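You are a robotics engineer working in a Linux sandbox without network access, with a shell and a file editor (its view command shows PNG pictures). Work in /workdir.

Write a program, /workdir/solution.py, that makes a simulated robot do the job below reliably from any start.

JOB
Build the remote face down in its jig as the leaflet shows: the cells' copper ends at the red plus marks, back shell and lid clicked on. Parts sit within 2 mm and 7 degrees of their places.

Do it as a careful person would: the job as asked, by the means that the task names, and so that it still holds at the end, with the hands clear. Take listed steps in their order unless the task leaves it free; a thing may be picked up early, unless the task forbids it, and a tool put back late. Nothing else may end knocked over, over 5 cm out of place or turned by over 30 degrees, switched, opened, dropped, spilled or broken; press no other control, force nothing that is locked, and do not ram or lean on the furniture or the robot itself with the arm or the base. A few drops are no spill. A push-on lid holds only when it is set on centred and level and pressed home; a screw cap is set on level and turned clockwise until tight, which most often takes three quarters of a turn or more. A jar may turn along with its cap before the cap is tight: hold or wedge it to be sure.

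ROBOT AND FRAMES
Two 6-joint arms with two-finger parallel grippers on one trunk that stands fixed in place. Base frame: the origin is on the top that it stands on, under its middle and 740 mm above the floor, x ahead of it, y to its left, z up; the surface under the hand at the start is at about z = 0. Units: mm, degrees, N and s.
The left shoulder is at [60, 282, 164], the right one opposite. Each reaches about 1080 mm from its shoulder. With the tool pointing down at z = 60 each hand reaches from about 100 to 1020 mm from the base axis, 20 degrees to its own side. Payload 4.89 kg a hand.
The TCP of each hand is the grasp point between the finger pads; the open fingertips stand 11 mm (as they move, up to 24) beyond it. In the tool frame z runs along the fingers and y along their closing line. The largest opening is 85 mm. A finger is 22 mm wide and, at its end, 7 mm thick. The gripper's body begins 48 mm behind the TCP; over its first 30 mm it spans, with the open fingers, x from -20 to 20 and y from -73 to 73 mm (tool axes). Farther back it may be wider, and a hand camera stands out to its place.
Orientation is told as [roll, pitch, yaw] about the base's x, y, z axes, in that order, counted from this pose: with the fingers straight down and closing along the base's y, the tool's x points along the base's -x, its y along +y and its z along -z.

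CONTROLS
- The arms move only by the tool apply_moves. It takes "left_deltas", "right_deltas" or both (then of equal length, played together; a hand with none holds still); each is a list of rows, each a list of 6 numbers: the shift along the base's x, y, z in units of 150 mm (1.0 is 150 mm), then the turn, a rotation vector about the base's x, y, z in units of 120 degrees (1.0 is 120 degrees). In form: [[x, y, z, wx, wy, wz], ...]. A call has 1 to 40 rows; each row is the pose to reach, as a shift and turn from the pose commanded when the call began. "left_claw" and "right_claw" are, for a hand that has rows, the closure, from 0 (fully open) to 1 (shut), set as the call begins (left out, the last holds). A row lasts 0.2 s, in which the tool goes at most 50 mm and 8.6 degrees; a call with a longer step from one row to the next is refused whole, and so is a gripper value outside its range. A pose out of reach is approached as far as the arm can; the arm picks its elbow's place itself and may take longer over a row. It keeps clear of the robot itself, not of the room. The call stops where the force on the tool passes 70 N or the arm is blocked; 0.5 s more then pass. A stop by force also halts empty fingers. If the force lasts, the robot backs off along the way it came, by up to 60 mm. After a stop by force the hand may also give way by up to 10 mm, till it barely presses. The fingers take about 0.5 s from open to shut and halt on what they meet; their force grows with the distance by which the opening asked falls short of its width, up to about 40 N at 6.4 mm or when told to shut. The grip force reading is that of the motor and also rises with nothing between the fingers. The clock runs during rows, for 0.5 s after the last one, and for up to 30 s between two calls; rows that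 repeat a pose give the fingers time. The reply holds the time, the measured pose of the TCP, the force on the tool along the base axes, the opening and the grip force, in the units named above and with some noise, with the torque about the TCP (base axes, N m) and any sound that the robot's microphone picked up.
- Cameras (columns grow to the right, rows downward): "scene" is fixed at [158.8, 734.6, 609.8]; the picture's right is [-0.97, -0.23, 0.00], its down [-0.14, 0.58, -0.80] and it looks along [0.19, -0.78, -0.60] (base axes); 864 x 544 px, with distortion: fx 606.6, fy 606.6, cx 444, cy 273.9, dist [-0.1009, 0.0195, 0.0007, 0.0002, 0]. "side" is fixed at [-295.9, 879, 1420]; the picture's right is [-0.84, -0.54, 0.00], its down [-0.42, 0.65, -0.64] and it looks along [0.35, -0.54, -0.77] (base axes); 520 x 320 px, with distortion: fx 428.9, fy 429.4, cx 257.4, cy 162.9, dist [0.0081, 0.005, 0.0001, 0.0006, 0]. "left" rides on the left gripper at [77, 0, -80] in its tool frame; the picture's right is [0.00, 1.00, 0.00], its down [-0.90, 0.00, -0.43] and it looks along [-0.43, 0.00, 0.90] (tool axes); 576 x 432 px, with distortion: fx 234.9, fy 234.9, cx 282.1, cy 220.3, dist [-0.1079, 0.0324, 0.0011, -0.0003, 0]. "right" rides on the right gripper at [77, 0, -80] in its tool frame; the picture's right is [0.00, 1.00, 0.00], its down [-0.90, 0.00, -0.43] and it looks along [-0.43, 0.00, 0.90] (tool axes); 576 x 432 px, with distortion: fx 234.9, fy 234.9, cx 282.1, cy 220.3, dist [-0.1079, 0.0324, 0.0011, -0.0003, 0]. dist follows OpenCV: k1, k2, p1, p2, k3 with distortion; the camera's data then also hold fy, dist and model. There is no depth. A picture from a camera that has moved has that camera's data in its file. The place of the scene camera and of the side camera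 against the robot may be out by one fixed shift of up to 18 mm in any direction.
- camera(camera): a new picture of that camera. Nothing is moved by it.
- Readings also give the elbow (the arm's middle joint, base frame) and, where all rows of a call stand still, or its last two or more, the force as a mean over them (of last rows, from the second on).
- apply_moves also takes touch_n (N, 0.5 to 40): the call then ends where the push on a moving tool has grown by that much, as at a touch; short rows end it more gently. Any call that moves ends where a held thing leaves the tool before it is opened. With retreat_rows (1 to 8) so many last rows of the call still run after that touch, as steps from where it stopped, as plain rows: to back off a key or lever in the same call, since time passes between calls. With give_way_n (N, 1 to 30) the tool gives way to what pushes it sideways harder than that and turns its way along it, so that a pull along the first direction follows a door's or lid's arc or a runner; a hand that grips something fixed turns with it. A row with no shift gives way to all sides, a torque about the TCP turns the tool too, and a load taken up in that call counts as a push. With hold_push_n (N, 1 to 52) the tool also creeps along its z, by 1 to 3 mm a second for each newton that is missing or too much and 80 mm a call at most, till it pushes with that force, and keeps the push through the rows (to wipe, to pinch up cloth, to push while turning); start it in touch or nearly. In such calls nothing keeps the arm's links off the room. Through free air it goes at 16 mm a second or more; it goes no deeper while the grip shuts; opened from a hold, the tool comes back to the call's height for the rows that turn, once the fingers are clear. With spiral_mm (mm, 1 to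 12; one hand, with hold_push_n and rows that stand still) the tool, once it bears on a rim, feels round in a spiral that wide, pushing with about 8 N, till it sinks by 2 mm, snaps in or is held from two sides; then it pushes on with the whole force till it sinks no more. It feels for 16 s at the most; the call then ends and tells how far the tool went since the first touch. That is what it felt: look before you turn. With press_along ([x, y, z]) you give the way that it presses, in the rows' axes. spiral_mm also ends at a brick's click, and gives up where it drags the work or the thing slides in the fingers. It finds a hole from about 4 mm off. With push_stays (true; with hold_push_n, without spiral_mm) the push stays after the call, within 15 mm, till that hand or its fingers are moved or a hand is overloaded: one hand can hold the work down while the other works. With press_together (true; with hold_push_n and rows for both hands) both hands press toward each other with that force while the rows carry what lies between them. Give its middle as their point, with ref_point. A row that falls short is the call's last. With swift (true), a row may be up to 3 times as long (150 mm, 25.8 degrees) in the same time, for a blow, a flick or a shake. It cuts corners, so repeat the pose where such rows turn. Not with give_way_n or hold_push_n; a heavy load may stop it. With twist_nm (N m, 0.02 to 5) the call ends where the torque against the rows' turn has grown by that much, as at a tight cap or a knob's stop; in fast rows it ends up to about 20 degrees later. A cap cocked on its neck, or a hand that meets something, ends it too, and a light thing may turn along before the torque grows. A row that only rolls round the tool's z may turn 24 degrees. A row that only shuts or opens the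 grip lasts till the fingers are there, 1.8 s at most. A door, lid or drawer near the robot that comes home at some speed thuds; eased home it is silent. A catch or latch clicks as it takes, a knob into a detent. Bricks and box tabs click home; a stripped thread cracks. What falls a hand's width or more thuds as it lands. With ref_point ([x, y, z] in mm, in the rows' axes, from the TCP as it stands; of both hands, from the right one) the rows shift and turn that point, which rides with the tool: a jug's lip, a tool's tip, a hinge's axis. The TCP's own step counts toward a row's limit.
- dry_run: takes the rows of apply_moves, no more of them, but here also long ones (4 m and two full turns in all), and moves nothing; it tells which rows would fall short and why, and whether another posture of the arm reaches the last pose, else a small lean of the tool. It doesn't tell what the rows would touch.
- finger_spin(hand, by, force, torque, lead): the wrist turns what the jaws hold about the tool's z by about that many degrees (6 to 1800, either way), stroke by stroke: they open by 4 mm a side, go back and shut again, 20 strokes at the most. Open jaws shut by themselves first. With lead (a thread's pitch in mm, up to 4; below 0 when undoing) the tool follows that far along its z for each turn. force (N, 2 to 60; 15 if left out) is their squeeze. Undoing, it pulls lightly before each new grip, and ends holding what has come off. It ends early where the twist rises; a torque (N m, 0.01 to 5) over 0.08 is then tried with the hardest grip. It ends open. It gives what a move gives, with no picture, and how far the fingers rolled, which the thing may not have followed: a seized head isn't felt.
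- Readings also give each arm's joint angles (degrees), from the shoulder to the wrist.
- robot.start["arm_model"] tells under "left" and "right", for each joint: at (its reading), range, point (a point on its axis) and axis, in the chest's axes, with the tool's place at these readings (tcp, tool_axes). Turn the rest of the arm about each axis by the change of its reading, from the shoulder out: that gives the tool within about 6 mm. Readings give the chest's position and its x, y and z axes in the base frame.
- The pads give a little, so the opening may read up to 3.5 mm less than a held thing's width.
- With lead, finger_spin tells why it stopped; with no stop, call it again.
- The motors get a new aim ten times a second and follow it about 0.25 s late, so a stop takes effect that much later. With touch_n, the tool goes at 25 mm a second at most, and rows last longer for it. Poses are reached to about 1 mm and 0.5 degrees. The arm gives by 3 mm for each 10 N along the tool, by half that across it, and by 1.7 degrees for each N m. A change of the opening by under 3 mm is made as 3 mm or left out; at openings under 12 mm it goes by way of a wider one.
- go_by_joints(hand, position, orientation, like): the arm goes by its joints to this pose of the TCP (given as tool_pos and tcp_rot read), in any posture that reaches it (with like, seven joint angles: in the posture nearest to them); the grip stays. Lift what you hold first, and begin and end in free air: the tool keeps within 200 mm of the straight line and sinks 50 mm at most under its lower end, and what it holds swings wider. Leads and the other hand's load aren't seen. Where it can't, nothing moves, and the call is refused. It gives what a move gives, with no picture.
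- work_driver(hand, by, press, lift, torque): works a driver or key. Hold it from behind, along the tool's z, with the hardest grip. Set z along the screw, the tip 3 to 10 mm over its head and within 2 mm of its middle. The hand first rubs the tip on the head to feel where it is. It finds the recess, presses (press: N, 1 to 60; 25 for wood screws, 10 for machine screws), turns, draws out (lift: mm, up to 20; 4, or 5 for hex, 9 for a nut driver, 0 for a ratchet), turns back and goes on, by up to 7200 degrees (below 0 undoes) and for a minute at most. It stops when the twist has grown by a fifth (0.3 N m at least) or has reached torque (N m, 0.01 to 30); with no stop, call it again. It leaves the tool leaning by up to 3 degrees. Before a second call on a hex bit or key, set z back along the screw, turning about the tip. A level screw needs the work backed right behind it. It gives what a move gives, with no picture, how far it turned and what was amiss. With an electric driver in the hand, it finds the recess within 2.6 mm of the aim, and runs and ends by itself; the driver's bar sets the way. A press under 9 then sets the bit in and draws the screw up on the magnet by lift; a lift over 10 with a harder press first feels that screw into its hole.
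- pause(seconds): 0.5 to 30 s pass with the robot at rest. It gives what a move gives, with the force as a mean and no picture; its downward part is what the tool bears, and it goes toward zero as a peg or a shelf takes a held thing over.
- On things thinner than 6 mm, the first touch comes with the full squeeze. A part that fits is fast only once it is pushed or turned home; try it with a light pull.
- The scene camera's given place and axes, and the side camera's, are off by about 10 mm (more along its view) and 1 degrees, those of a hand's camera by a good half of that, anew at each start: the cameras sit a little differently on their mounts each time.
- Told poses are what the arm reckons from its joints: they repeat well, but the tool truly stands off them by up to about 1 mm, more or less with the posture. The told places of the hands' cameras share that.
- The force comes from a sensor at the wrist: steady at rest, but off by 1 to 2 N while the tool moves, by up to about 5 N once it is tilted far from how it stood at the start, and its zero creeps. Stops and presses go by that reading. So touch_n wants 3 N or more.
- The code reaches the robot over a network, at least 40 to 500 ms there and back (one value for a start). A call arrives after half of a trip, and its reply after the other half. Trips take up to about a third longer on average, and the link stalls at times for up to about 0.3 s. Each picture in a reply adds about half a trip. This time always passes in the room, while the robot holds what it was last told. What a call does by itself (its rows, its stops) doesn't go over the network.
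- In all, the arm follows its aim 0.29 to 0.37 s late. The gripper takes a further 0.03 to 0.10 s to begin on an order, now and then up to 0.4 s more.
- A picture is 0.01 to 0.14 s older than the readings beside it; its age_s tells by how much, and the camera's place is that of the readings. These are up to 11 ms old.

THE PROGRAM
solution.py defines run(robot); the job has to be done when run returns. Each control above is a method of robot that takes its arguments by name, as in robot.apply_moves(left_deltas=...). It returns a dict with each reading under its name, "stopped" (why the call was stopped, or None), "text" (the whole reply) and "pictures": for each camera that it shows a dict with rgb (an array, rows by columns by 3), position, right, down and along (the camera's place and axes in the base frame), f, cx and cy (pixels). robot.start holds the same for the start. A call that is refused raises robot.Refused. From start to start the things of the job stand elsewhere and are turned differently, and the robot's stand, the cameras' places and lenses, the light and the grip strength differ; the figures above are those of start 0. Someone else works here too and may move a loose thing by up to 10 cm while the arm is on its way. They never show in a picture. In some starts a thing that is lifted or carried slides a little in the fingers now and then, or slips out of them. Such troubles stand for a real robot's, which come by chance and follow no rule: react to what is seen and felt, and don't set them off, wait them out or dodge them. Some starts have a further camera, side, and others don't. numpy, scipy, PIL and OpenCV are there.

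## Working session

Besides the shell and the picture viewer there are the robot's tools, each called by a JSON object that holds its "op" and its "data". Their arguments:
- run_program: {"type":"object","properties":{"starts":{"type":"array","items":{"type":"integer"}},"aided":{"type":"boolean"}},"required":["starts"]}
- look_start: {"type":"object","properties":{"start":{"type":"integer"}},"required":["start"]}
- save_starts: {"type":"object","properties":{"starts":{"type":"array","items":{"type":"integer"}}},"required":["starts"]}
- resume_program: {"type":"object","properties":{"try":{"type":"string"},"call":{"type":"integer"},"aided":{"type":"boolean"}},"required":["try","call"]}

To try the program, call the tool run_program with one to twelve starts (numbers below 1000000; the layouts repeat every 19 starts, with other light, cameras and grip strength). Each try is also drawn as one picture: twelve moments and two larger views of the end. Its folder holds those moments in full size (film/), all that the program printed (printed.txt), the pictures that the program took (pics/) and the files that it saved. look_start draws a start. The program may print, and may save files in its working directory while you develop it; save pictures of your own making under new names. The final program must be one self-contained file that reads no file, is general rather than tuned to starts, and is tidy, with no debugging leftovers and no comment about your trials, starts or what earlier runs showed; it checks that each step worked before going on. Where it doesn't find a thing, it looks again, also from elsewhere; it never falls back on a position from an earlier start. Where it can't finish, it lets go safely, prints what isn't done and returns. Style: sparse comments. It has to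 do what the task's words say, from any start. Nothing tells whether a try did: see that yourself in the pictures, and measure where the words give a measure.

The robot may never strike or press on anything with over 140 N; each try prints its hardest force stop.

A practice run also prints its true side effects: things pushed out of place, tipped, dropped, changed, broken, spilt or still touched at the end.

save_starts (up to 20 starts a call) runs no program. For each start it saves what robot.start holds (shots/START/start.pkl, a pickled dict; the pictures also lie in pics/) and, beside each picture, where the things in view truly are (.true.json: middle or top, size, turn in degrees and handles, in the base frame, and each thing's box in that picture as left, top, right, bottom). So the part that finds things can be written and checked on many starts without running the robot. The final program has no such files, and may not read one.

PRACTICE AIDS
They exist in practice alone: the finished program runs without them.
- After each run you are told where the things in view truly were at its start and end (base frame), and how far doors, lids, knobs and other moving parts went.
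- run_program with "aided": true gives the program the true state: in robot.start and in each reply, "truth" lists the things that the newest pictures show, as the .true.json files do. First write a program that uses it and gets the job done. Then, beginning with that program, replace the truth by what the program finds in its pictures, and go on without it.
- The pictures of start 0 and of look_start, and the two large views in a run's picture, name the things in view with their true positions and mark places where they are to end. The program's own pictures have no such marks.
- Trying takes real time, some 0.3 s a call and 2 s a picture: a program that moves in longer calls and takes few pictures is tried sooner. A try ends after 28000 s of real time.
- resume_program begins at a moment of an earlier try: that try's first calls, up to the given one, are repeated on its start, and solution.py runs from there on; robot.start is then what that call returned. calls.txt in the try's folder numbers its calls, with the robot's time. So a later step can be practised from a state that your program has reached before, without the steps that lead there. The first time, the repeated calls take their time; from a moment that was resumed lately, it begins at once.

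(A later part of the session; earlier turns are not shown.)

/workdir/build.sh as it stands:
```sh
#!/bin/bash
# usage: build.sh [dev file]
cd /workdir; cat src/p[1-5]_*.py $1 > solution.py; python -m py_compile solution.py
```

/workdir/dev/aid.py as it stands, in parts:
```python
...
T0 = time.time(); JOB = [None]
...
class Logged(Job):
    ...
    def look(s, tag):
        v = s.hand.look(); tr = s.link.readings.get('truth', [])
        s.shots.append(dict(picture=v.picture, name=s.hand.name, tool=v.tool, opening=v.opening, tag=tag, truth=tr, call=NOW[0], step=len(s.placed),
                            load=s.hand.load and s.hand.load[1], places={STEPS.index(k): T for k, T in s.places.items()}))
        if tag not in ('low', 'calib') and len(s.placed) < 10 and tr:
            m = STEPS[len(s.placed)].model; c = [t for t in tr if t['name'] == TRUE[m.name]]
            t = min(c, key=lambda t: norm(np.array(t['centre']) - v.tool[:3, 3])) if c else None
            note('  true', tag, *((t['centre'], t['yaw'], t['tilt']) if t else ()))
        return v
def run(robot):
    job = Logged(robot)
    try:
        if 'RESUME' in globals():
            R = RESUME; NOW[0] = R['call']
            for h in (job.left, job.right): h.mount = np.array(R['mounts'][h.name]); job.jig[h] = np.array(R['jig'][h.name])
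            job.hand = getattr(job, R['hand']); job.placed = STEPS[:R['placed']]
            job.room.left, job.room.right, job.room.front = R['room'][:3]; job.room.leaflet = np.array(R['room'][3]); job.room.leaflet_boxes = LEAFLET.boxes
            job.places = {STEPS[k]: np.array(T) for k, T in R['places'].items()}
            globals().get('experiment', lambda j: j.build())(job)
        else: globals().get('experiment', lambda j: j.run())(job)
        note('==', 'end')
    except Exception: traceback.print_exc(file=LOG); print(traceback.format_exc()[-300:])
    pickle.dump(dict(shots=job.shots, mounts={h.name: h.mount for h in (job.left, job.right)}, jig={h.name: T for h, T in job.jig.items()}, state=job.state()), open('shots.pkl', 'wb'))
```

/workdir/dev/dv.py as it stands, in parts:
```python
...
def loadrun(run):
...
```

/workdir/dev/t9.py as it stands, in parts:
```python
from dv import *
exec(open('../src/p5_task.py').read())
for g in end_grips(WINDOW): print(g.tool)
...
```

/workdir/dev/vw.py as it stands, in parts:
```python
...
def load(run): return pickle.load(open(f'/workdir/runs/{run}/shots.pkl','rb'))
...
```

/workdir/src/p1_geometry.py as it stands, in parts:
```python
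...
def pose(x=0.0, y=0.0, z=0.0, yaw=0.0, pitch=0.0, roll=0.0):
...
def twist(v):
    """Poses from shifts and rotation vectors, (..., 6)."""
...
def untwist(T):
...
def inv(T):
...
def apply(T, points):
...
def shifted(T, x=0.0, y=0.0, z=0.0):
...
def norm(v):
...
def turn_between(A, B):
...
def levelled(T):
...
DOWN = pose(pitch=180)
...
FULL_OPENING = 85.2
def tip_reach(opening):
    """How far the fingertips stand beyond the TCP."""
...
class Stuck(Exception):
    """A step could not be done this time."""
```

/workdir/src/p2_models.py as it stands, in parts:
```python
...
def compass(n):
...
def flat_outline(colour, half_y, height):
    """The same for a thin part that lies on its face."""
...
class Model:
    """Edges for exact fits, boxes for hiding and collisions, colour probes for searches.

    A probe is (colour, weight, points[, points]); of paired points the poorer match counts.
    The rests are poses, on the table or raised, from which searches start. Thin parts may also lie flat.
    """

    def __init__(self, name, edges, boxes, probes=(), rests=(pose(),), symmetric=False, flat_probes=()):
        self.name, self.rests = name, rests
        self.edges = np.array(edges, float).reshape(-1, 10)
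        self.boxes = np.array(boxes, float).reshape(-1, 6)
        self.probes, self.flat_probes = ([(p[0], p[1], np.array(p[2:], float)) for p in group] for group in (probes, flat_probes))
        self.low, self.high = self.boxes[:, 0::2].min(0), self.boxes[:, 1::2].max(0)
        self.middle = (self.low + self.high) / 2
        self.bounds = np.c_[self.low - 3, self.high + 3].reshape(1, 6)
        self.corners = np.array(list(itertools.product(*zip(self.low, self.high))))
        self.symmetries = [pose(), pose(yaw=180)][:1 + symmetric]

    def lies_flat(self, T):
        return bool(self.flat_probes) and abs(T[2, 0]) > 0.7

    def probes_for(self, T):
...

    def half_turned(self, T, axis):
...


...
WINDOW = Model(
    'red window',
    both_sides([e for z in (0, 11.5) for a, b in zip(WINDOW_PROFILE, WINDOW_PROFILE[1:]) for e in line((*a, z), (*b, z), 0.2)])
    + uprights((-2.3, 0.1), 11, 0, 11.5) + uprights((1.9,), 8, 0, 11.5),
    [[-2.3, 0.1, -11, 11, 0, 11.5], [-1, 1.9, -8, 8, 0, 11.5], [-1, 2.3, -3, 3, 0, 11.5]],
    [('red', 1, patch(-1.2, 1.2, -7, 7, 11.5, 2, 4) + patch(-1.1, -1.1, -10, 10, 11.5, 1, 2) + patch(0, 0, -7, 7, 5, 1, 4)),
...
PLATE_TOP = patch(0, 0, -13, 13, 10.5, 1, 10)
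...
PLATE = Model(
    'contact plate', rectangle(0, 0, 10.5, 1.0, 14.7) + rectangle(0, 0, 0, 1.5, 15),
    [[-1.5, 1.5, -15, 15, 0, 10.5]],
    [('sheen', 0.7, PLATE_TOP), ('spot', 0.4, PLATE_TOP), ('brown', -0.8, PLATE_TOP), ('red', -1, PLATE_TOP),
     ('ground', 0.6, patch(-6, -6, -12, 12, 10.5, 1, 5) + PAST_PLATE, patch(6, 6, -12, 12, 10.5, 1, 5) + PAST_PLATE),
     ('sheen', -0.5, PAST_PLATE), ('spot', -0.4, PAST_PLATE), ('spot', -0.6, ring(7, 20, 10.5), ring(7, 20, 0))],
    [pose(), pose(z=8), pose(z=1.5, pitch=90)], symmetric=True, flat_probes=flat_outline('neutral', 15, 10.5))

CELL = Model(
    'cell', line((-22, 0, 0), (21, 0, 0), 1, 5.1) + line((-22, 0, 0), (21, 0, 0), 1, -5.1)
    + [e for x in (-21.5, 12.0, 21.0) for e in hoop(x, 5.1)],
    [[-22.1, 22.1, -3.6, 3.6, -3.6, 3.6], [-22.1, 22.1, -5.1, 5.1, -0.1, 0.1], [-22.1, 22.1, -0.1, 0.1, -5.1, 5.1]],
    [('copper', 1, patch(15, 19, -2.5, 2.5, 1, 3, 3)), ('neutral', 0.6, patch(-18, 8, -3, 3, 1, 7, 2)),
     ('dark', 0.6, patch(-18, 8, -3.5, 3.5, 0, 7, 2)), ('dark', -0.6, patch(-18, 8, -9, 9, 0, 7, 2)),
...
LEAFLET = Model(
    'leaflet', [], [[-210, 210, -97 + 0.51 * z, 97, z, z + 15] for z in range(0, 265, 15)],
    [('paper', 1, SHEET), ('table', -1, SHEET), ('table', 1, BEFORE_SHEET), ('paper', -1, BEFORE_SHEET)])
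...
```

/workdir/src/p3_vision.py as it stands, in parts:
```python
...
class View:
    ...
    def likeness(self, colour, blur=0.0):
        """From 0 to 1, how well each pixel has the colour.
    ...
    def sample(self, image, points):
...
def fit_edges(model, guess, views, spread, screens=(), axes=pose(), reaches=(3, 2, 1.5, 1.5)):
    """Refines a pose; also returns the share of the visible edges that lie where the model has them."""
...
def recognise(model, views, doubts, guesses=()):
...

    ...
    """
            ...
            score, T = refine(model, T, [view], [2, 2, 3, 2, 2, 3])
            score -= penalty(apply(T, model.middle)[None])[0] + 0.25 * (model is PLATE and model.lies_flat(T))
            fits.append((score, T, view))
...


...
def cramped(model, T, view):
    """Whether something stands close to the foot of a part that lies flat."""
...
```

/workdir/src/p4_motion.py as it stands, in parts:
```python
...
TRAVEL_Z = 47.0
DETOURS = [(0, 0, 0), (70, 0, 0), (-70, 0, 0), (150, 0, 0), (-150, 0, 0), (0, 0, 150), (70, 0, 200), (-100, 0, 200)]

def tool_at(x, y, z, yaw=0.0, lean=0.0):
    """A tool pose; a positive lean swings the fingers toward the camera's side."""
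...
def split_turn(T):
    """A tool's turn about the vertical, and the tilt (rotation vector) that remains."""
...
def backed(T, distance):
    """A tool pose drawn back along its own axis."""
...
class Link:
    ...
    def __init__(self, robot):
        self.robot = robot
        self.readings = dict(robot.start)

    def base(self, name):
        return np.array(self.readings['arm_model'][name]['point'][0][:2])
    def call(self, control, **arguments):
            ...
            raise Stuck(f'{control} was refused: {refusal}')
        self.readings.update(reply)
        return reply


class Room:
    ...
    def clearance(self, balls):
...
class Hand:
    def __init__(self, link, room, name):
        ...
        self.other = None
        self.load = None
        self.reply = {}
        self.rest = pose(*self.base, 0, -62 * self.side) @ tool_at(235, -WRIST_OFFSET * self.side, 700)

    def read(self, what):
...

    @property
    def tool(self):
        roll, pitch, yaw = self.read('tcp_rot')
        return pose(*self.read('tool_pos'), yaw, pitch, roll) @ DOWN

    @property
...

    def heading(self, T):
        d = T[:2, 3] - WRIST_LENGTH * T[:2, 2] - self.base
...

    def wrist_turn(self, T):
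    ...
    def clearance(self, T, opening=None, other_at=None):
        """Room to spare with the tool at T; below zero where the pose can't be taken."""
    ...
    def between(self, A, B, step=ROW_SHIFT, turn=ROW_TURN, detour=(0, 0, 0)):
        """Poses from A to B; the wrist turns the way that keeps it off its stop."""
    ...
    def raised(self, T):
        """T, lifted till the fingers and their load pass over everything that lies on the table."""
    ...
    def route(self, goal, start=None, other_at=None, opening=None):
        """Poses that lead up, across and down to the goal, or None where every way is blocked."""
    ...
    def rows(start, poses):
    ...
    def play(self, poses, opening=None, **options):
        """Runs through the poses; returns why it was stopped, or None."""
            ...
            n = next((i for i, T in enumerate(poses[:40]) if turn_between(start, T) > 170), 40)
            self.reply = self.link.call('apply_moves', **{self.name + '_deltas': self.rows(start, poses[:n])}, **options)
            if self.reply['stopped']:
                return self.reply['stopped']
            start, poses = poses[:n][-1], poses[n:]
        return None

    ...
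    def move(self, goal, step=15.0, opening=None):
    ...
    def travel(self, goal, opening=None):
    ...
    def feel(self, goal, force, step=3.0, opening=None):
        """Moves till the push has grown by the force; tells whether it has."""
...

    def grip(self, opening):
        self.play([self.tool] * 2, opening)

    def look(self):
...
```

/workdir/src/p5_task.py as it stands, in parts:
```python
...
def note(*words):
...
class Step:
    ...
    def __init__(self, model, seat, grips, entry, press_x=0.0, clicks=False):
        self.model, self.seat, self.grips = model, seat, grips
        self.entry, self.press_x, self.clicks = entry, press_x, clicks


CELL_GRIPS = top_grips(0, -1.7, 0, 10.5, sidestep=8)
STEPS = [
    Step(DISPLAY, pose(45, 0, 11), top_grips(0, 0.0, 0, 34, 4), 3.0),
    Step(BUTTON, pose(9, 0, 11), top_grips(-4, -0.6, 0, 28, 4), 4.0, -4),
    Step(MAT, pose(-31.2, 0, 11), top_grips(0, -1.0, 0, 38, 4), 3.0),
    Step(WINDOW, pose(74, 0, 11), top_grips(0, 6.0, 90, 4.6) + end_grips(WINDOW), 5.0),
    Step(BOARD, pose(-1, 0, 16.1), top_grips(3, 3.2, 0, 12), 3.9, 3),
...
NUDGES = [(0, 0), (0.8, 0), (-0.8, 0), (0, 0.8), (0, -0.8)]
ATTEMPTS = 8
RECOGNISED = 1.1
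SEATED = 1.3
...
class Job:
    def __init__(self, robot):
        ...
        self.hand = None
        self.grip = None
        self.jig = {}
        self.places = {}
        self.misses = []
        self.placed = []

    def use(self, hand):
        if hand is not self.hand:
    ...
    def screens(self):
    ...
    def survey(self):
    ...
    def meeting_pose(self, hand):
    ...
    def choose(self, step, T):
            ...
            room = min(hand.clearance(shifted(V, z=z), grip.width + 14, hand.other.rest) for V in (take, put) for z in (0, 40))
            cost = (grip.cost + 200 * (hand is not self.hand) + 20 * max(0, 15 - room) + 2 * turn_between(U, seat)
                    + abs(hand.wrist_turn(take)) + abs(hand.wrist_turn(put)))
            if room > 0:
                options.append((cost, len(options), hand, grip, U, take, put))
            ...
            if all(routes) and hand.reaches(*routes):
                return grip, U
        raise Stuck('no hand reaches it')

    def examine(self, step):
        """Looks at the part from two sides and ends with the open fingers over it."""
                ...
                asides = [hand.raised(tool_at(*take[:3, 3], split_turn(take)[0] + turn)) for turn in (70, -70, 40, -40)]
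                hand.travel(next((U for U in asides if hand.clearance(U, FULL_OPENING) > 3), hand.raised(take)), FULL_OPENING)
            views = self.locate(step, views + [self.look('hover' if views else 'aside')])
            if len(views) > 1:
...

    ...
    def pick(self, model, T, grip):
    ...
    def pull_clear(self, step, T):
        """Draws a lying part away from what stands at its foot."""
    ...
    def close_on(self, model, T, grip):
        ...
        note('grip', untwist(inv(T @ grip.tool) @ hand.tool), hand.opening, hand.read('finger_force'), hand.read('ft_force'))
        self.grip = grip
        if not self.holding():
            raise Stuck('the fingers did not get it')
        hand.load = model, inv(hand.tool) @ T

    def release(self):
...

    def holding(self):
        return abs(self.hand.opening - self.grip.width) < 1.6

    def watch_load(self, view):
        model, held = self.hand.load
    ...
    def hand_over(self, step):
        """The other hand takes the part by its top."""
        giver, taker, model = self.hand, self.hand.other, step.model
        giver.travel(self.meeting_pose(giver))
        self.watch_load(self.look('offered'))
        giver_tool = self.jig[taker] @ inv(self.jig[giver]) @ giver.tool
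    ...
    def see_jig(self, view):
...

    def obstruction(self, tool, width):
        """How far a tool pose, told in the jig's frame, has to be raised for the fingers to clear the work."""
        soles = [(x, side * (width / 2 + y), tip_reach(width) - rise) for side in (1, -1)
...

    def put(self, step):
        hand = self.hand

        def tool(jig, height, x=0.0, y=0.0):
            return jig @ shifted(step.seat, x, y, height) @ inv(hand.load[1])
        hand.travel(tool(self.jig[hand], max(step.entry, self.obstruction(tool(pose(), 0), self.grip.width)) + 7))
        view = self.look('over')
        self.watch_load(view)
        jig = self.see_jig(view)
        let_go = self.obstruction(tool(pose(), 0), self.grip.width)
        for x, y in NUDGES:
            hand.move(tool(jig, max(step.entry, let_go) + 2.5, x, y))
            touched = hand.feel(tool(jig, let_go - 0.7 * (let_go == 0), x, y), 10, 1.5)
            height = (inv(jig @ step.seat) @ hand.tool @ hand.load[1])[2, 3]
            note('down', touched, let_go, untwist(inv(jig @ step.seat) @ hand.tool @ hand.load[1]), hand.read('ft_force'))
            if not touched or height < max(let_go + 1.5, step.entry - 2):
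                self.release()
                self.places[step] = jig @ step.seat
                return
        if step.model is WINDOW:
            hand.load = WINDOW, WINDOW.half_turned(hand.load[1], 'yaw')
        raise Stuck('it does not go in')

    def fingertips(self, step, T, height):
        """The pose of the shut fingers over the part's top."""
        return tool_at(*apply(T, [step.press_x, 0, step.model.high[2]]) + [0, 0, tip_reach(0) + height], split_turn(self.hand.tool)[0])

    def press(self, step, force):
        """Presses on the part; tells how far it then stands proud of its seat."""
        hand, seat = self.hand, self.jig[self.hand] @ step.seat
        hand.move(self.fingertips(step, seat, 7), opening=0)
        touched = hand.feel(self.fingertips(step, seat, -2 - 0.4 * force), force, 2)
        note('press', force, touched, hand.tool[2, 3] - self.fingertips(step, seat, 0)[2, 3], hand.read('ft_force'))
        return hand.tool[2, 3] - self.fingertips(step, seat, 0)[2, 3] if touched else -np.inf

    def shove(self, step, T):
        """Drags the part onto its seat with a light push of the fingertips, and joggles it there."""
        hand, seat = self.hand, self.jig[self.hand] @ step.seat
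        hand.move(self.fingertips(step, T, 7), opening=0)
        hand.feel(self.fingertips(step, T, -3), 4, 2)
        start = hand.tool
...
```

View /workdir/tmp/a.png

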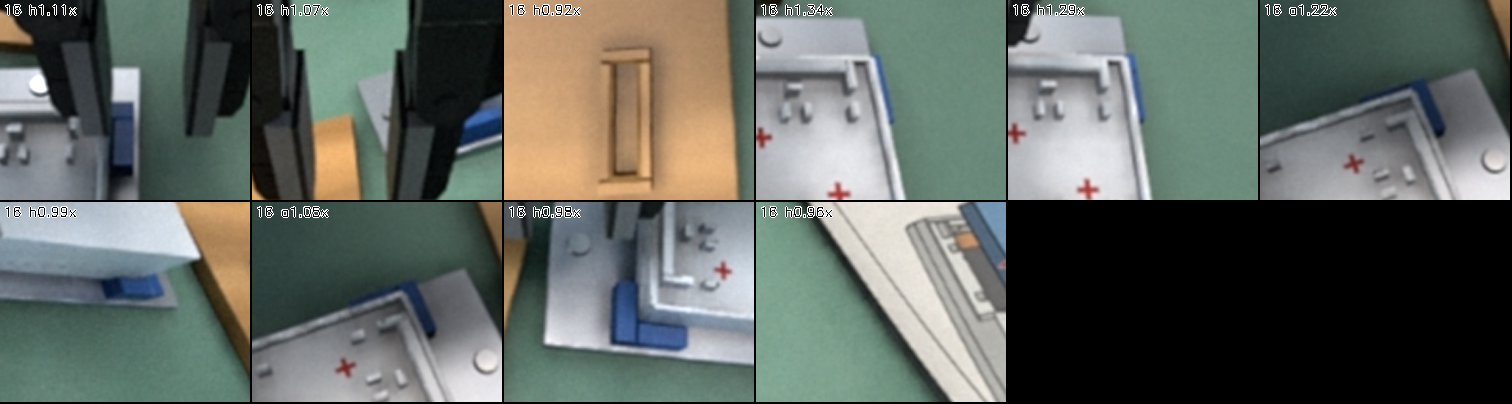

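```bash
cd /workdir; python - <<'E'
def edit(p,*pairs):
    s=open(p).read()
    for a,b in pairs:
        assert s.count(a)==1,(p,a,s.count(a)); s=s.replace(a,b)
    open(p,'w').write(s)
edit('src/p2_models.py',
("('brown', -0.8, PLATE_TOP), ('red', -1, PLATE_TOP),\n","('brown', -0.8, PLATE_TOP), ('red', -1, PLATE_TOP), ('navy', -1, PLATE_TOP),\n"),
("symmetric=True, flat_probes=flat_outline('neutral', 15, 10.5))","symmetric=True, flat_probes=flat_outline('neutral', 15, 10.5), doubt=0.15)"),
("symmetric=False, flat_probes=()):\n        self.name, self.rests = name, rests","symmetric=False, flat_probes=(), doubt=0.0):\n        self.name, self.rests, self.doubt = name, rests, doubt"),
("Thin parts may also lie flat.\n","Thin parts may also lie flat.\n    The doubt is taken off the score of a part that other things easily resemble.\n"))
edit('src/p3_vision.py',
("0.25 * (model is PLATE and model.lies_flat(T))","model.doubt * (1 + 1.5 * model.lies_flat(T))"))
edit('src/p4_motion.py',
("(0, 0, 150), (70, 0, 200), (-100, 0, 200)]","(0, 100, 0), (0, -100, 0),\n           (0, 0, 150), (70, 0, 200), (-100, 0, 200)]"),
("        self.readings = dict(robot.start)\n","        self.readings = dict(robot.start)\n        self.clicks = 0\n"),
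("        self.readings.update(reply)\n","        self.readings.update(reply)\n        self.clicks += 'snap' in str(reply.get('heard'))\n"),
("        self.reply = {}\n",""),
("""            self.reply = self.link.call('apply_moves', **{self.name + '_deltas': self.rows(start, poses[:n])}, **options)
            if self.reply['stopped']:
                return self.reply['stopped']
""","""            stopped = self.link.call('apply_moves', **{self.name + '_deltas': self.rows(start, poses[:n])}, **options)['stopped']
            if stopped:
                return stopped
"""),
("""    def grip(self, opening):
""","""    def joggle(self, radii, force, lead=()):
        \"\"\"Bears down lightly and moves in small circles, so that a caught part drops into its guides.\"\"\"
        middle = lead[-1] if lead else self.tool
        circles = [shifted(middle, *radius * way) for radius in radii for way in compass(10)]
        stopped = self.play([*lead, *circles, *[middle] * 4], hold_push_n=force)
        if stopped:
            raise Stuck(stopped)

    def grip(self, opening):
"""))
s=open('src/p5_task.py').read()
a=s.index("    def put(self, step):"); 
s=s[:a]+'''    def put(self, step):
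        hand = self.hand

        def tool(jig, height, x=0.0, y=0.0):
            return jig @ shifted(step.seat, x, y, height) @ inv(hand.load[1])

        def caught():
            note('down', let_go, untwist(inv(jig @ step.seat) @ hand.tool @ hand.load[1]), hand.read('ft_force'))
            return (inv(jig @ step.seat) @ hand.tool @ hand.load[1])[2, 3] > max(let_go + 1.5, step.inside)
        for x, y in NUDGES:
            hand.travel(tool(self.jig[hand], max(step.entry, self.obstruction(tool(pose(), 0), self.grip.width)) + 7))
            view = self.look('over')
            self.watch_load(view)
            jig = self.see_jig(view)
            let_go = self.obstruction(tool(pose(), 0), self.grip.width)
            hand.move(tool(jig, max(step.entry, let_go) + 2.5, x, y))
            hand.feel(tool(jig, let_go - 0.7 * (let_go == 0), x, y), 7, 1.5)
            if caught():
                hand.joggle((1.0, 1.8), 3.5)
            if not caught():
                self.release()
                self.places[step] = jig @ step.seat
                return
        if step.model is WINDOW:
            hand.load = WINDOW, WINDOW.half_turned(hand.load[1], 'yaw')
        raise Stuck('it does not go in')

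    def fingertips(self, step, T, height):
        """The pose of the shut fingers over the part's top."""
        return tool_at(*apply(T, [step.press_x, 0, step.model.high[2]]) + [0, 0, tip_reach(0) + height], split_turn(self.hand.tool)[0])

    def press(self, step, force):
        """Presses on the part; tells how far it then stands proud of its seat."""
        hand, seat = self.hand, self.jig[self.hand] @ step.seat
        hand.move(self.fingertips(step, seat, 7), opening=0)
        touched = hand.feel(self.fingertips(step, seat, -2 - 0.4 * force), force, 2)
        note('press', force, touched, hand.tool[2, 3] - self.fingertips(step, seat, 0)[2, 3], hand.read('ft_force'))
        return hand.tool[2, 3] - self.fingertips(step, seat, 0)[2, 3] if touched else -np.inf

    def shove(self, step, T):
        """Drags the part onto its seat with a light push of the fingertips."""
        hand, seat = self.hand, self.jig[self.hand] @ step.seat
        hand.move(self.fingertips(step, T, 13))
        hand.move(self.fingertips(step, T, 7), opening=0)
        hand.feel(self.fingertips(step, T, -3), 4, 2)
        goal = levelled(seat) @ inv(levelled(T)) @ hand.tool
        goal[2, 3] = hand.tool[2, 3]
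        hand.joggle((1.2,), 3, hand.between(hand.tool, goal, 1.5, 3))
        note('shoved', untwist(inv(goal) @ hand.tool))

    def clicked(self, step):
        return step.clicks and self.link.clicks > 0

    def finish(self, step):
        """Presses the part home, and checks by touch, sound and sight that it sits as it should."""
        hand, seat = self.hand, self.jig[self.hand] @ step.seat
        hand.move(self.fingertips(step, seat, 13))
        height = self.press(step, 8)
        if step.clicks and -2 < height < 3:
            for force in (25, 40):
                if not self.clicked(step):
                    height = self.press(step, force)
            if not self.clicked(step):
                hand.play([hand.tool] * 25, hold_push_n=50)
                note('held push', hand.tool[2, 3] - self.fingertips(step, seat, 0)[2, 3], hand.read('ft_force'))
        hand.move(self.fingertips(step, seat, 13))
        hand.move(hand.raised(hand.tool), opening=FULL_OPENING)
        T, quality = fit_edges(step.model, seat, [self.look('pressed')], [1, 1, 0.5, 1, 1, 2], self.screens())
        note('pressed', untwist(inv(seat) @ T), quality)
        seated = -2 < height < (0.8 if step.clicks else SEATED) and quality > 0.3
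        if not (seated or self.clicked(step)):
            raise Stuck('it does not sit in its place')

    def back_off(self, step):
        """Brings the hands clear after a mishap."""
        hand = self.hand
        if hand.other.load:
            self.hand, self.grip = hand.other, self.first_grip
            hand.load = None
            hand.grip(hand.opening + 6)
            hand.move(backed(hand.tool, 60), 8)
            hand.travel(hand.rest, FULL_OPENING)
            hand = self.hand
        if hand.load and (self.clicked(step) or not self.holding()):
            T = hand.tool @ hand.load[1]
            self.places[step] = shifted(T, z=step.model.rests[-1][2, 3] - T[2, 3])
            hand.load = None
        if not hand.load:
            hand.grip(min(FULL_OPENING, hand.opening + 4))
        hand.play(hand.between(hand.tool, hand.raised(hand.tool), 8))

    def attempt(self, step):
        """One go at a step; tells whether the part is in."""
        model = step.model
        if not self.hand.load:
            grip, T, view = self.examine(step)
            off = inv(self.jig[self.hand] @ step.seat) @ T
            if norm(off[:2, 3]) < 25 and self.obstruction(step.seat @ off @ grip.tool, grip.width) > 2:
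                self.shove(step, T)
                self.finish(step)
                return True
            if grip.on_table and cramped(model, T, view):
                self.pull_clear(step, T)
                return False
            self.pick(model, T, grip)
            self.hand.move(self.hand.raised(self.hand.tool), 8)
            self.watch_load(self.look('lifted'))
        if self.grip.on_table:
            self.hand_over(step)
        self.put(step)
        self.finish(step)
        return True

    def assemble(self, step):
        self.misses, self.setbacks, self.link.clicks = [], [], 0
        for _ in range(ATTEMPTS):
            try:
                if self.clicked(step) or self.attempt(step):
                    return
            except Stuck as trouble:
                note('TROUBLE', trouble)
                self.setbacks.append((self.hand, self.grip))
                reason = trouble
                self.back_off(step)
                self.look('trouble')
        raise Stuck(f'{step.model.name}: {reason}')

    def build(self):
        for step in STEPS[len(self.placed):]:
            note('==', step.model.name)
            self.assemble(step)
            self.placed.append(step)
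            self.places.pop(step, None)

    def withdraw(self):
        """Sets down what a hand still holds, on bare table, and takes the hands away."""
        for hand in (self.left, self.right):
            if hand.load:
                taken = np.array([T[:2, 3] for T in [*self.places.values(), *self.jig.values()]])
                x, y = max(itertools.product((390, 420), range(-90, 91, 30)), key=lambda spot: norm(taken - spot).min())
                hand.travel(hand.raised(tool_at(x, y, 0, split_turn(hand.tool)[0])))
                hand.feel(shifted(hand.tool, z=-TRAVEL_Z - 5), 5)
                hand.grip(hand.opening + 6)
                hand.load = None
        for hand in (self.left, self.right):
            hand.travel(hand.rest)

    def run(self):
        try:
            self.survey()
            self.build()
        except Stuck as trouble:
            note('GAVE UP', trouble)
            print(f'Not done ({trouble}):', ', '.join(step.model.name for step in STEPS[len(self.placed):]))
        try:
            self.withdraw()
        except Stuck as trouble:
            print(f'The hands could not be taken away: {trouble}')


def run(robot):
    Job(robot).run()
'''
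open('src/p5_task.py','w').write(s)
edit('src/p5_task.py',
("""        self.entry, self.press_x, self.clicks = entry, press_x, clicks
""","""        self.entry, self.press_x, self.clicks = entry, press_x, clicks
        self.inside = 2.6 if clicks else entry - 2
"""),
("""        self.grip = None
""","""        self.grip = self.first_grip = None
"""),
("""        self.misses = []
        self.placed = []
""","""        self.misses = []
        self.setbacks = []
        self.placed = []
"""),
("""            cost = (grip.cost + 200 * (hand is not self.hand) + 20 * max(0, 15 - room) + 2 * turn_between(U, seat)
                    + abs(hand.wrist_turn(take)) + abs(hand.wrist_turn(put)))
""","""            cost = (grip.cost + 200 * (hand is not self.hand) + 20 * max(0, 15 - room) + 2 * turn_between(U, seat)
                    + abs(hand.wrist_turn(take)) + abs(hand.wrist_turn(put)) + 150 * self.setbacks.count((hand, grip)))
"""),
("""                return grip, U
        raise Stuck('no hand reaches it')
""","""                self.grip = grip
                return grip, U
        self.misses.append(self.places.pop(step))
        raise Stuck('no hand reaches it')
"""),
("""                hand.travel(next((U for U in asides if hand.clearance(U, FULL_OPENING) > 3), hand.raised(take)), FULL_OPENING)
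""","""                free = (U for U in asides if hand.clearance(U, FULL_OPENING) > 3 and hand.route(U, opening=FULL_OPENING)
                        and hand.route(take, U, opening=grip.width + 16))
                aside = next(free, None)
                hand.travel(*((hand.raised(take), grip.width + 14) if aside is None else (aside, FULL_OPENING)))
"""),
("""        giver.travel(self.meeting_pose(giver))
""","""        self.first_grip = self.grip
        giver.travel(self.meeting_pose(giver))
"""),
)
E
grep -n "def examine" -A28 src/p5_task.py | head -40; cat dev/t23.py
```

```text
229:    def examine(self, step):
230-        """Looks at the part from two sides and ends with the open fingers over it."""
231-        model, views = step.model, []
232-        if step not in self.places:
233-            self.find(step)
234-        for _ in range(7):
235-            grip, T = self.choose(step, self.places[step])
236-            hand, take = self.hand, T @ grip.tool
237-            views = [view for view in views if view.hand is hand]
238-            if views:
239-                height = max(9, 34 - apply(T, model.corners)[:, 2].max())
240-                hand.travel(shifted(take, z=self.headroom(model, T, grip) + height), grip.width + 16)
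241-            else:
242-                asides = [hand.raised(tool_at(*take[:3, 3], split_turn(take)[0] + turn)) for turn in (70, -70, 40, -40)]
243-                free = (U for U in asides if hand.clearance(U, FULL_OPENING) > 3 and hand.route(U, opening=FULL_OPENING)
244-                        and hand.route(take, U, opening=grip.width + 16))
245-                aside = next(free, None)
246-                hand.travel(*((hand.raised(take), grip.width + 14) if aside is None else (aside, FULL_OPENING)))
247-            views = self.locate(step, views + [self.look('hover' if views else 'aside')])
248-            if len(views) > 1:
249-                U = min((self.places[step] @ same for same in model.symmetries), key=lambda U: turn_between(U, T))
250-                if norm(U[:3, 3] - T[:3, 3]) < 5 and turn_between(U, T) < 12:
251-                    return grip, U, views[0]
252-        raise Stuck('it does not stay in one place')
253-
254-    @staticmethod
255-    def headroom(model, T, grip):
256-        """How far the fingertips are under the part's top when they hold it."""
257-        tips = apply(T @ grip.tool, [[x, y * grip.width / 2, tip_reach(grip.width)] for x in (-11, 11) for y in (-1, 1)])
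import pickle,sys
for f in ('p1_geometry','p2_models','p3_vision','p4_motion','p5_task'): exec(compile(open(f'/workdir/src/{f}.py').read(),f,'exec'))
class R: start=pickle.load(open('/workdir/shots/0/start.pkl','rb'))
j=Job(R); j.room.front=660; j.room.right=-555
for h in (j.left,j.right):
    for jy in (-95,55):
        print(h.name,[round(h.clearance(h.looking_at(np.array([285,jy,0]),d,yaw,lean),85,h.other.rest)) for yaw,lean,d in ((0,CAMERA_LEAN,175),(70*h.side,0,165),(-70*h.side,0,165))])
    print([round(max(-99,h.clearance(h.looking_at(np.array([x,y*h.side,0]),z,yaw*h.side),85,h.other.rest))) for x,y,z,yaw in OVERVIEWS+SWEEP+CLOSE_SWEEP])
```

```bash
cd /workdir; python - <<'E'
import re
def edit(p,*pairs):
    s=open(p).read()
    for a,b in pairs:
        assert s.count(a)==1,(p,a,s.count(a)); s=s.replace(a,b)
    open(p,'w').write(s)
s=open('src/p5_task.py').read()
s=re.sub(r'(hand|giver)\.grip\(',r'\1.open_to(',s)
s=s.replace("        self.grip = self.first_grip = None\n","").replace("        self.first_grip = self.grip\n","")
s=s.replace("self.hand, self.grip = hand.other, self.first_grip","self.hand = hand.other")
s=s.replace("self.holding()","self.hand.holding")
s=s.replace("""    def holding(self):
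        return abs(self.hand.opening - self.grip.width) < 1.6

""","")
s=s.replace("                self.grip = grip\n                return grip, U","                hand.grip = grip\n                return grip, U")
s=s.replace("self.grip","self.hand.grip")
open('src/p5_task.py','w').write(s)
edit('src/p4_motion.py',
("    def grip(self, opening):","    def open_to(self, opening):"),
("        self.load = None\n","        self.grip = None\n        self.load = None\n"),
("    def heading(self, T):","    @property\n    def holding(self):\n        return abs(self.opening - self.grip.width) < 1.6\n\n    def heading(self, T):"))
edit('src/p5_task.py',
("""        for _ in range(ATTEMPTS):
            try:
                if self.clicked(step) or self.attempt(step):
                    return
            except Stuck as trouble:
                note('TROUBLE', trouble)
                self.setbacks.append((self.hand, self.hand.grip))
                reason = trouble
                self.back_off(step)
                self.look('trouble')
        raise Stuck(f'{step.model.name}: {reason}')
""","""        reason = None
        for _ in range(ATTEMPTS):
            try:
                if reason:
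                    self.back_off(step)
                if self.clicked(step) or self.attempt(step):
                    return
            except Stuck as trouble:
                note('TROUBLE', trouble)
                self.look('trouble')
                self.setbacks.append((self.hand, self.hand.grip))
                reason = trouble
        raise Stuck(f'{step.model.name}: {reason}')
"""),
("""            note('==', step.model.name)
""","""            note('==', step.model.name)
            if step.model is CELL:
                self.read_mark(step)
"""),
("""    def obstruction(self, tool, width):
""","""    def read_mark(self, step):
        \"\"\"Turns a cell's seat so that its copper end comes to the plus mark.\"\"\"
        view = self.look('marks')

        def redness(seat):
            return view.sample(view.likeness('red', 0.7), apply(self.jig[self.hand] @ seat, PLUS_MARK)[None]).mean()
        note('marks', redness(step.seat), redness(CELL.half_turned(step.seat, 'yaw')))
        step.seat = max((step.seat, CELL.half_turned(step.seat, 'yaw')), key=redness)

    def obstruction(self, tool, width):
"""),
("ATTEMPTS = 8\n","PLUS_MARK = [(8 + x, y, -5.2) for x, y in 1.5 * compass(4)]\nATTEMPTS = 8\n"))
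E
cd dev; cat > t28.py <<'E'
from dv import *
PM=[(8 + x, y, -5.2) for x, y in 1.5 * compass(4)]
ims=[]
for run in '015_start12 015_start14 015_start16 015_start2 015_start9 014_start18 011_start0 011_start13 011_start7'.split():
    V,D=loadrun(run)
    for v in V:
        if v.tag=='pressed' and v.step in(5,6,7):
            J=D['jig'][v.hand.name]; o=[]
            for seat in (pose(-44,9.5,26.25),pose(-44,-9.5,26.25,180)):
                o+=[round(float(v.sample(v.likeness('red',.7),apply(J@S,PM)[None]).mean()),2) for S in (seat,seat@pose(yaw=180))]
            print(run,v.step,o)
E
python t28.py
```

```text
015_start12 5 [0.95, 0.0, 0.95, 0.0]
015_start14 5 [0.91, 0.0, 0.9, 0.0]
015_start16 5 [0.54, 0.0, 0.57, 0.0]
015_start16 5 [0.83, 0.0, 0.76, 0.0]
015_start2 5 [0.61, 0.0, 0.79, 0.0]
015_start2 5 [0.94, 0.0, 0.89, 0.0]
015_start2 6 [0.88, 0.0, 0.95, 0.0]
015_start2 7 [0.05, 0.0, 0.92, 0.0]
015_start9 5 [0.95, 0.0, 0.97, 0.0]
015_start9 5 [0.88, 0.0, 0.85, 0.0]
015_start9 6 [0.73, 0.0, 0.8, 0.0]
015_start9 7 [0.0, 0.0, 0.89, 0.0]
014_start18 5 [0.81, 0.0, 0.71, 0.0]
014_start18 6 [0.79, 0.0, 0.91, 0.0]
014_start18 7 [0.0, 0.0, 0.89, 0.0]
011_start0 5 [0.9, 0.0, 0.85, 0.0]
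011_start0 6 [0.97, 0.0, 0.99, 0.0]
011_start0 7 [0.0, 0.0, 0.84, 0.0]
011_start13 5 [0.88, 0.0, 0.83, 0.0]
011_start13 6 [0.81, 0.0, 0.89, 0.0]
011_start13 7 [0.0, 0.0, 0.96, 0.0]
011_start7 5 [0.78, 0.0, 0.74, 0.0]
011_start7 6 [0.83, 0.0, 0.89, 0.0]
```

```bash
cd /workdir; python -m pyflakes --version 2>&1 | head -1; cat > dev/mock.py <<'E'
"""kinematic mock: exercises the task logic with injected failures (no real vision)"""
import pickle,sys,json,traceback,time
for f in ('p1_geometry','p2_models','p3_vision','p4_motion','p5_task'): exec(compile(open(f'/workdir/src/{f}.py').read(),f,'exec'))
seed=int(sys.argv[1]); P=float(sys.argv[2]); rng=np.random.default_rng(seed)
class R:
    class Refused(Exception): pass
    def __init__(s):
        s.start=pickle.load(open('/workdir/shots/0/start.pkl','rb')); s.r={k:v for k,v in s.start.items() if k!='pictures'}; s.n=0
    def dry_run(s,**a): return dict(s.r,text='every row is in reach',stopped=None)
    def camera(s,camera): return dict(s.r,pictures=s.start['pictures'],stopped=None)
    def apply_moves(s,**a):
        s.n+=1; out={}
        for h in (job.left,job.right):
            rows=a.get(h.name+'_deltas')
            if rows is None: continue
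            assert 1<=len(rows)<=40
            rows=np.array(rows); T0=h.tool; prev=np.zeros(6)
            for r in rows:
                assert norm(r[:3]-prev[:3])*150<=50.01, 'shift'
                assert turn_between(twist(np.r_[0,0,0,r[3:]*120]),twist(np.r_[0,0,0,prev[3:]*120]))<=8.6,'turn'
                prev=r
            T=twist(np.r_[0,0,0,prev[3:]*120])@T0; T[:3,3]=T0[:3,3]+prev[:3]*150
            stopped=None
            if 'touch_n' in a and h.opening<1:
                T[2,3]+=2+.4*a['touch_n']+(3 if rng.random()<P else 0); stopped='as much as was asked'
                if a['touch_n']>20 and rng.random()>3*P: out['heard']='snap'
            elif 'touch_n' in a and h.load and rng.random()<3*P: T[2,3]+=6; stopped='as much as was asked'
            if 'hold_push_n' in a and rng.random()<.5 and h.load: T[2,3]-=6
            e=Rotation.from_matrix((T@DOWN)[:3,:3]).as_euler('xyz',degrees=True)
            s.r[h.name+'_tool_pos']=T[:3,3].tolist(); s.r[h.name+'_tcp_rot']=e.tolist()
            if h.name+'_claw' in a:
                w=85.2*(1-a[h.name+'_claw'])
                if h.grip and w<h.grip.width and sys._getframe(4).f_code.co_name=='close_on' and rng.random()>P: w=h.grip.width
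                s.r[h.name+'_gripper_width']=w
            if rng.random()<P/8:
                stopped='force'
                if rng.random()<.5 and h.load: s.r[h.name+'_gripper_width']=0.0
        return dict(s.r,stopped=stopped,**out)
job=Job(R())
S=pickle.load(open(f'/workdir/runs/{sys.argv[3]}/states.pkl','rb'))[0]
TR={STEPS[k]:np.array(T) for k,T in S['places'].items()}
CUR=[None]
def note(*w):
    if w[0] in('==','TROUBLE','GAVE UP'): print(*w,end=' | ')
def recognise(model,views,doubts,guesses=()):
    st=STEPS[len(job.placed)]; return (1.7 if rng.random()>P else .2),TR[st],views[0]
def settle_on(m,T,*a): return 1.7,T
def fit_edges(m,T,*a,**k): return T,.8
def track(m,h,v): return h,.8
def cramped(*a): return rng.random()<.3
def survey():
    for h in (job.left,job.right):
        h.mount=np.array(S['mounts'][h.name]); job.jig[h]=np.array(S['jig'][h.name]); T=h.rest if h is job.right else tool_at(380,250,340)
        job.link.robot.r[h.name+'_tool_pos']=T[:3,3].tolist(); job.link.robot.r[h.name+'_tcp_rot']=Rotation.from_matrix((T@DOWN)[:3,:3]).as_euler('xyz',degrees=True).tolist()
    job.link.readings.update(job.link.robot.r); job.hand=job.left
    job.room.left,job.room.right,job.room.front=S['room'][:3]; job.room.leaflet=np.array(S['room'][3]); job.room.leaflet_boxes=LEAFLET.boxes
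    job.places=dict(TR)
job.survey=survey
t=time.time(); job.run(); print('calls',job.link.robot.n,round(time.time()-t),'s')
E
python dev/mock.py 0 0 015_start2; python dev/mock.py 0 0 015_start9; for k in 1 2 3; do python dev/mock.py $k 0.15 015_start9 2>&1 | tail -8| cut -c1-900; done
```

```text
python3.13: No module named pyflakes
                                                                            ~~~~^^^^^^^^^^^^^^^^^^^^^^^^^^^^^^^^^^^^^^^^^^^^^^^^^^^^^^^
  File "p5_task", line 46, in <module>
    st=STEPS[len(job.placed)]; return (1.7 if rng.random()>P else .2),TR[st],views[0]
    ^^^^^^^^^^^^^^^^^^^^^^^^^^^^^^^^^^^^^^^^^^^^^^^^^^^^^^^^^^^^^^^^
  File "p5_task", line 39, in __init__
    job=Job(R())
    
AttributeError: 'Step' object has no attribute 'hand'
                                                                            ~~~~^^^^^^^^^^^^^^^^^^^^^^^^^^^^^^^^^^^^^^^^^^^^^^^^^^^^^^^
  File "p5_task", line 46, in <module>
    st=STEPS[len(job.placed)]; return (1.7 if rng.random()>P else .2),TR[st],views[0]
    ^^^^^^^^^^^^^^^^^^^^^^^^^^^^^^^^^^^^^^^^^^^^^^^^^^^^^^^^^^^^^^^^
  File "p5_task", line 39, in __init__
    job=Job(R())
    
AttributeError: 'Step' object has no attribute 'hand'
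                                                                            ~~~~^^^^^^^^^^^^^^^^^^^^^^^^^^^^^^^^^^^^^^^^^^^^^^^^^^^^^^^
  File "p5_task", line 46, in <module>
    st=STEPS[len(job.placed)]; return (1.7 if rng.random()>P else .2),TR[st],views[0]
    ^^^^^^^^^^^^^^^^^^^^^^^^^^^^^^^^^^^^^^^^^^^^^^^^^^^^^^^^^^^^^^^^
  File "p5_task", line 39, in __init__
    job=Job(R())
    
AttributeError: 'Step' object has no attribute 'hand'Traceback (most recent call last):
  File "/workdir/dev/mock.py", line 3, in <module>
    for f in ('p1_geometry','p2_models','p3_vision','p4_motion','p5_task'): exec(compile(open(f'/workdir/src/{f}.py').read(),f,'exec'))
                                                                            ~~~~^^^^^^^^^^^^^^^^^^^^^^^^^^^^^^^^^^^^^^^^^^^^^^^^^^^^^^^
  File "p5_task", line 46, in <module>
    st=STEPS[len(job.placed)]; return (1.7 if rng.random()>P else .2),TR[st],views[0]
    ^^^^^^^^^^^^^^^^^^^^^^^^^^^^^^^^^^^^^^^^^^^^^^^^^^^^^^^^^^^^^^^^
  File "p5_task", line 39, in __init__
    job=Job(R())
    
AttributeError: 'Step' object has no attribute 'hand'
Traceback (most recent call last):
  File "/workdir/dev/mock.py", line 3, in <module>
    for f in ('p1_geometry','p2_models','p3_vision','p4_motion','p5_task'): exec(compile(open(f'/workdir/src/{f}.py').read(),f,'exec'))
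                                                                            ~~~~^^^^^^^^^^^^^^^^^^^^^^^^^^^^^^^^^^^^^^^^^^^^^^^^^^^^^^^
  File "p5_task", line 46, in <module>
    st=STEPS[len(job.placed)]; return (1.7 if rng.random()>P else .2),TR[st],views[0]
    ^^^^^^^^^^^^^^^^^^^^^^^^^^^^^^^^^^^^^^^^^^^^^^^^^^^^^^^^^^^^^^^^
  File "p5_task", line 39, in __init__
    job=Job(R())
    
AttributeError: 'Step' object has no attribute 'hand'
```

```bash
cd /workdir; sed -i 's/self.model, self.seat, self.hand.grips = /self.model, self.seat, self.grips = /' src/p5_task.py; grep -n "self.hand.grip\|self.hand.holding" src/p5_task.py | cut -c1-150; python dev/mock.py 0 0 015_start2 2>&1 | tail -4; python dev/mock.py 0 0 015_start9 2>&1 | tail -4; for k in 1 2 3; do python dev/mock.py $k 0.15 015_start9 2>&1 | tail -4| cut -c1-900; done
```

```text
287:        self.hand.grip = grip
288:        if not self.hand.holding:
294:        hand.open_to(self.hand.grip.width + 3.5)
300:        if not self.hand.holding:
373:            hand.travel(tool(self.jig[hand], max(step.entry, self.obstruction(tool(pose(), 0), self.hand.grip.width)) + 7))
377:            let_go = self.obstruction(tool(pose(), 0), self.hand.grip.width)
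446:        if hand.load and (self.clicked(step) or not self.hand.holding):
470:        if self.hand.grip.on_table:
488:                self.setbacks.append((self.hand, self.hand.grip))
== display | == power button | == key mat | == red window | == circuit board | == back shell | == contact plate | == cell | == cell | == battery lid | calls 171 4 s
== display | == power button | == key mat | == red window | TROUBLE the fingers did not get it | == circuit board | == back shell | == contact plate | == cell | == cell | == battery lid | calls 192 3 s
== display | TROUBLE it does not sit in its place | TROUBLE force | == power button | TROUBLE force | == key mat | == red window | TROUBLE the fingers did not get it | TROUBLE force | == circuit board | == back shell | TROUBLE it does not sit in its place | TROUBLE the fingers did not get it | == contact plate | TROUBLE force | == cell | TROUBLE it does not sit in its place | == cell | == battery lid | TROUBLE force | calls 341 9 s
== display | TROUBLE the fingers did not get it | TROUBLE it does not sit in its place | == power button | TROUBLE the fingers did not get it | TROUBLE force | TROUBLE force | == key mat | TROUBLE force | TROUBLE force | TROUBLE force | TROUBLE it does not sit in its place | == red window | TROUBLE the fingers did not get it | == circuit board | == back shell | TROUBLE the fingers did not get it | TROUBLE force | TROUBLE it does not sit in its place | == contact plate | TROUBLE force | == cell | == cell | == battery lid | calls 420 10 s
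== display | TROUBLE force | TROUBLE it does not sit in its place | == power button | TROUBLE it does not sit in its place | TROUBLE it does not sit in its place | == key mat | TROUBLE the fingers did not get it | TROUBLE it does not sit in its place | TROUBLE force | TROUBLE force | == red window | TROUBLE force | TROUBLE the fingers did not get it | TROUBLE force | TROUBLE force | TROUBLE the fingers did not get it | == circuit board | == back shell | TROUBLE it does not sit in its place | TROUBLE force | == contact plate | TROUBLE the fingers did not get it | TROUBLE force | TROUBLE force | == cell | == cell | TROUBLE force | TROUBLE force | TROUBLE force | TROUBLE force | TROUBLE the fingers did not get it | == battery lid | TROUBLE the fingers did not get it | calls 542 14 s
```

```bash
cd /workdir; python - <<'E'
s=open('src/p5_task.py').read()
s=s.replace("        self.hand.grip = grip\n        if not self.hand.holding:","        if not hand.holding:")
s=s.replace("        hand.open_to(max(0.0, grip.width - grip.squeeze))","        hand.grip = grip\n        hand.open_to(max(0.0, grip.width - grip.squeeze))")
for a in ("hand.open_to(self.hand.grip.width + 3.5)","self.obstruction(tool(pose(), 0), self.hand.grip.width)","or not self.hand.holding):"):
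    s=s.replace(a,a.replace("self.hand","hand"))
open('src/p5_task.py','w').write(s)
s=open('dev/aid.py').read()
s=s.replace("print(traceback.format_exc()[-300:])","print('CRASH')")
s=s.replace("if tag not in ('low', 'calib')","if tag not in ('low', 'calib', 'marks', 'over', 'lifted')")
open('dev/aid.py','w').write(s)
E
for k in 4 5 6 7; do python dev/mock.py $k 0.4 015_start9 2>&1 | tail -4| rev | cut -c1-260 | rev; done; ./build.sh dev/aid.py
```

```text
bash: rev: command not found
bash: rev: command not found
bash: rev: command not found
bash: rev: command not found
bash: rev: command not found
bash: rev: command not found
bash: rev: command not found
bash: rev: command not found
```

```bash
cd /workdir; for k in 4 5 6 7 8 9; do python dev/mock.py $k 0.4 015_start9 2>&1 | tail -c 260; done
```

```text
ROUBLE force | TROUBLE it does not sit in its place | TROUBLE the fingers did not get it | TROUBLE force | GAVE UP key mat: force | Not done (key mat: force): key mat, red window, circuit board, back shell, contact plate, cell, cell, battery lid
calls 184 6 s
OUBLE the fingers did not get it | TROUBLE force | TROUBLE force | TROUBLE force | GAVE UP power button: force | Not done (power button: force): power button, key mat, red window, circuit board, back shell, contact plate, cell, cell, battery lid
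calls 244 9 s
ay in one place | TROUBLE force | TROUBLE force | TROUBLE force | TROUBLE force | GAVE UP power button: force | Not done (power button: force): power button, key mat, red window, circuit board, back shell, contact plate, cell, cell, battery lid
calls 267 13 s
ce | TROUBLE force | TROUBLE force | TROUBLE force | TROUBLE the fingers did not get it | TROUBLE force | GAVE UP key mat: force | Not done (key mat: force): key mat, red window, circuit board, back shell, contact plate, cell, cell, battery lid
calls 327 14 s
LE force | TROUBLE it does not sit in its place | TROUBLE force | TROUBLE force | GAVE UP power button: force | Not done (power button: force): power button, key mat, red window, circuit board, back shell, contact plate, cell, cell, battery lid
calls 277 11 s
 in one place | TROUBLE the fingers did not get it | TROUBLE it does not stay in one place | TROUBLE force | GAVE UP red window: force | Not done (red window: force): red window, circuit board, back shell, contact plate, cell, cell, battery lid
calls 346 12 s
```

{"op": "run_program", "data": {"starts": [19,20,22,23,24,25,26,29,30,32,34,36], "aided": true}}

```text
start 19: the simulator could not run this start; take another

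start 20: the simulator could not run this start; take another

start 22: the simulator could not run this start; take another

start 23: the simulator could not run this start; take another

start 24: the simulator could not run this start; take another

start 25: the simulator could not run this start; take another

start 26: the simulator could not run this start; take another

start 29: the simulator could not run this start; take another

start 30: the simulator could not run this start; take another

start 32: the simulator could not run this start; take another

start 34: the simulator could not run this start; take another

start 36: the program did not end by itself; ended at 71 s after 54 calls; force stops 0; side effects: none; picture: runs/016_start36/film.png
truly, at the start (base frame, mm): display middle [254.0, 166.0, 19.0], turned -100.0 degrees; key mat middle [268.0, 242.0, 20.0], turned -100.0 degrees; orange power button middle [279.0, 306.0, 21.0], turned -100.0 degrees; red window middle [392.0, 31.0, 6.0], turned -6.0 degrees; circuit board middle [334.0, 185.0, 22.0], turned -100.0 degrees; contact plate middle [369.0, -140.0, 5.0], turned 177.0 degrees; small black cell middle [261.0, -332.0, 19.0], turned -59.0 degrees; small black cell middle [306.0, -404.0, 19.0], turned -59.0 degrees; back shell middle [362.0, -290.0, 19.0], turned -170.0 degrees; battery lid middle [438.0, -471.0, 6.0], turned -16.0 degrees; leaflet middle [614.0, -110.0, 133.0], turned -86.0 degrees; left parts board middle [296.0, 201.0, 9.0], turned -100.0 degrees; right parts board middle [302.0, -330.0, 14.0], turned -59.0 degrees
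truly, at the end (base frame, mm): display middle [254.0, 166.0, 19.0], turned -100.0 degrees; key mat middle [268.0, 242.0, 20.0], turned -100.0 degrees; orange power button middle [279.0, 306.0, 21.0], turned -100.0 degrees; red window middle [392.0, 31.0, 6.0], turned -6.0 degrees; circuit board middle [334.0, 185.0, 22.0], turned -100.0 degrees; contact plate middle [369.0, -140.0, 5.0], turned 177.0 degrees; small black cell middle [261.0, -332.0, 19.0], turned -59.0 degrees; small black cell middle [306.0, -404.0, 19.0], turned -59.0 degrees; back shell middle [362.0, -290.0, 19.0], turned -170.0 degrees; battery lid middle [438.0, -471.0, 6.0], turned -16.0 degrees; left parts board middle [296.0, 201.0, 9.0], turned -100.0 degrees
```

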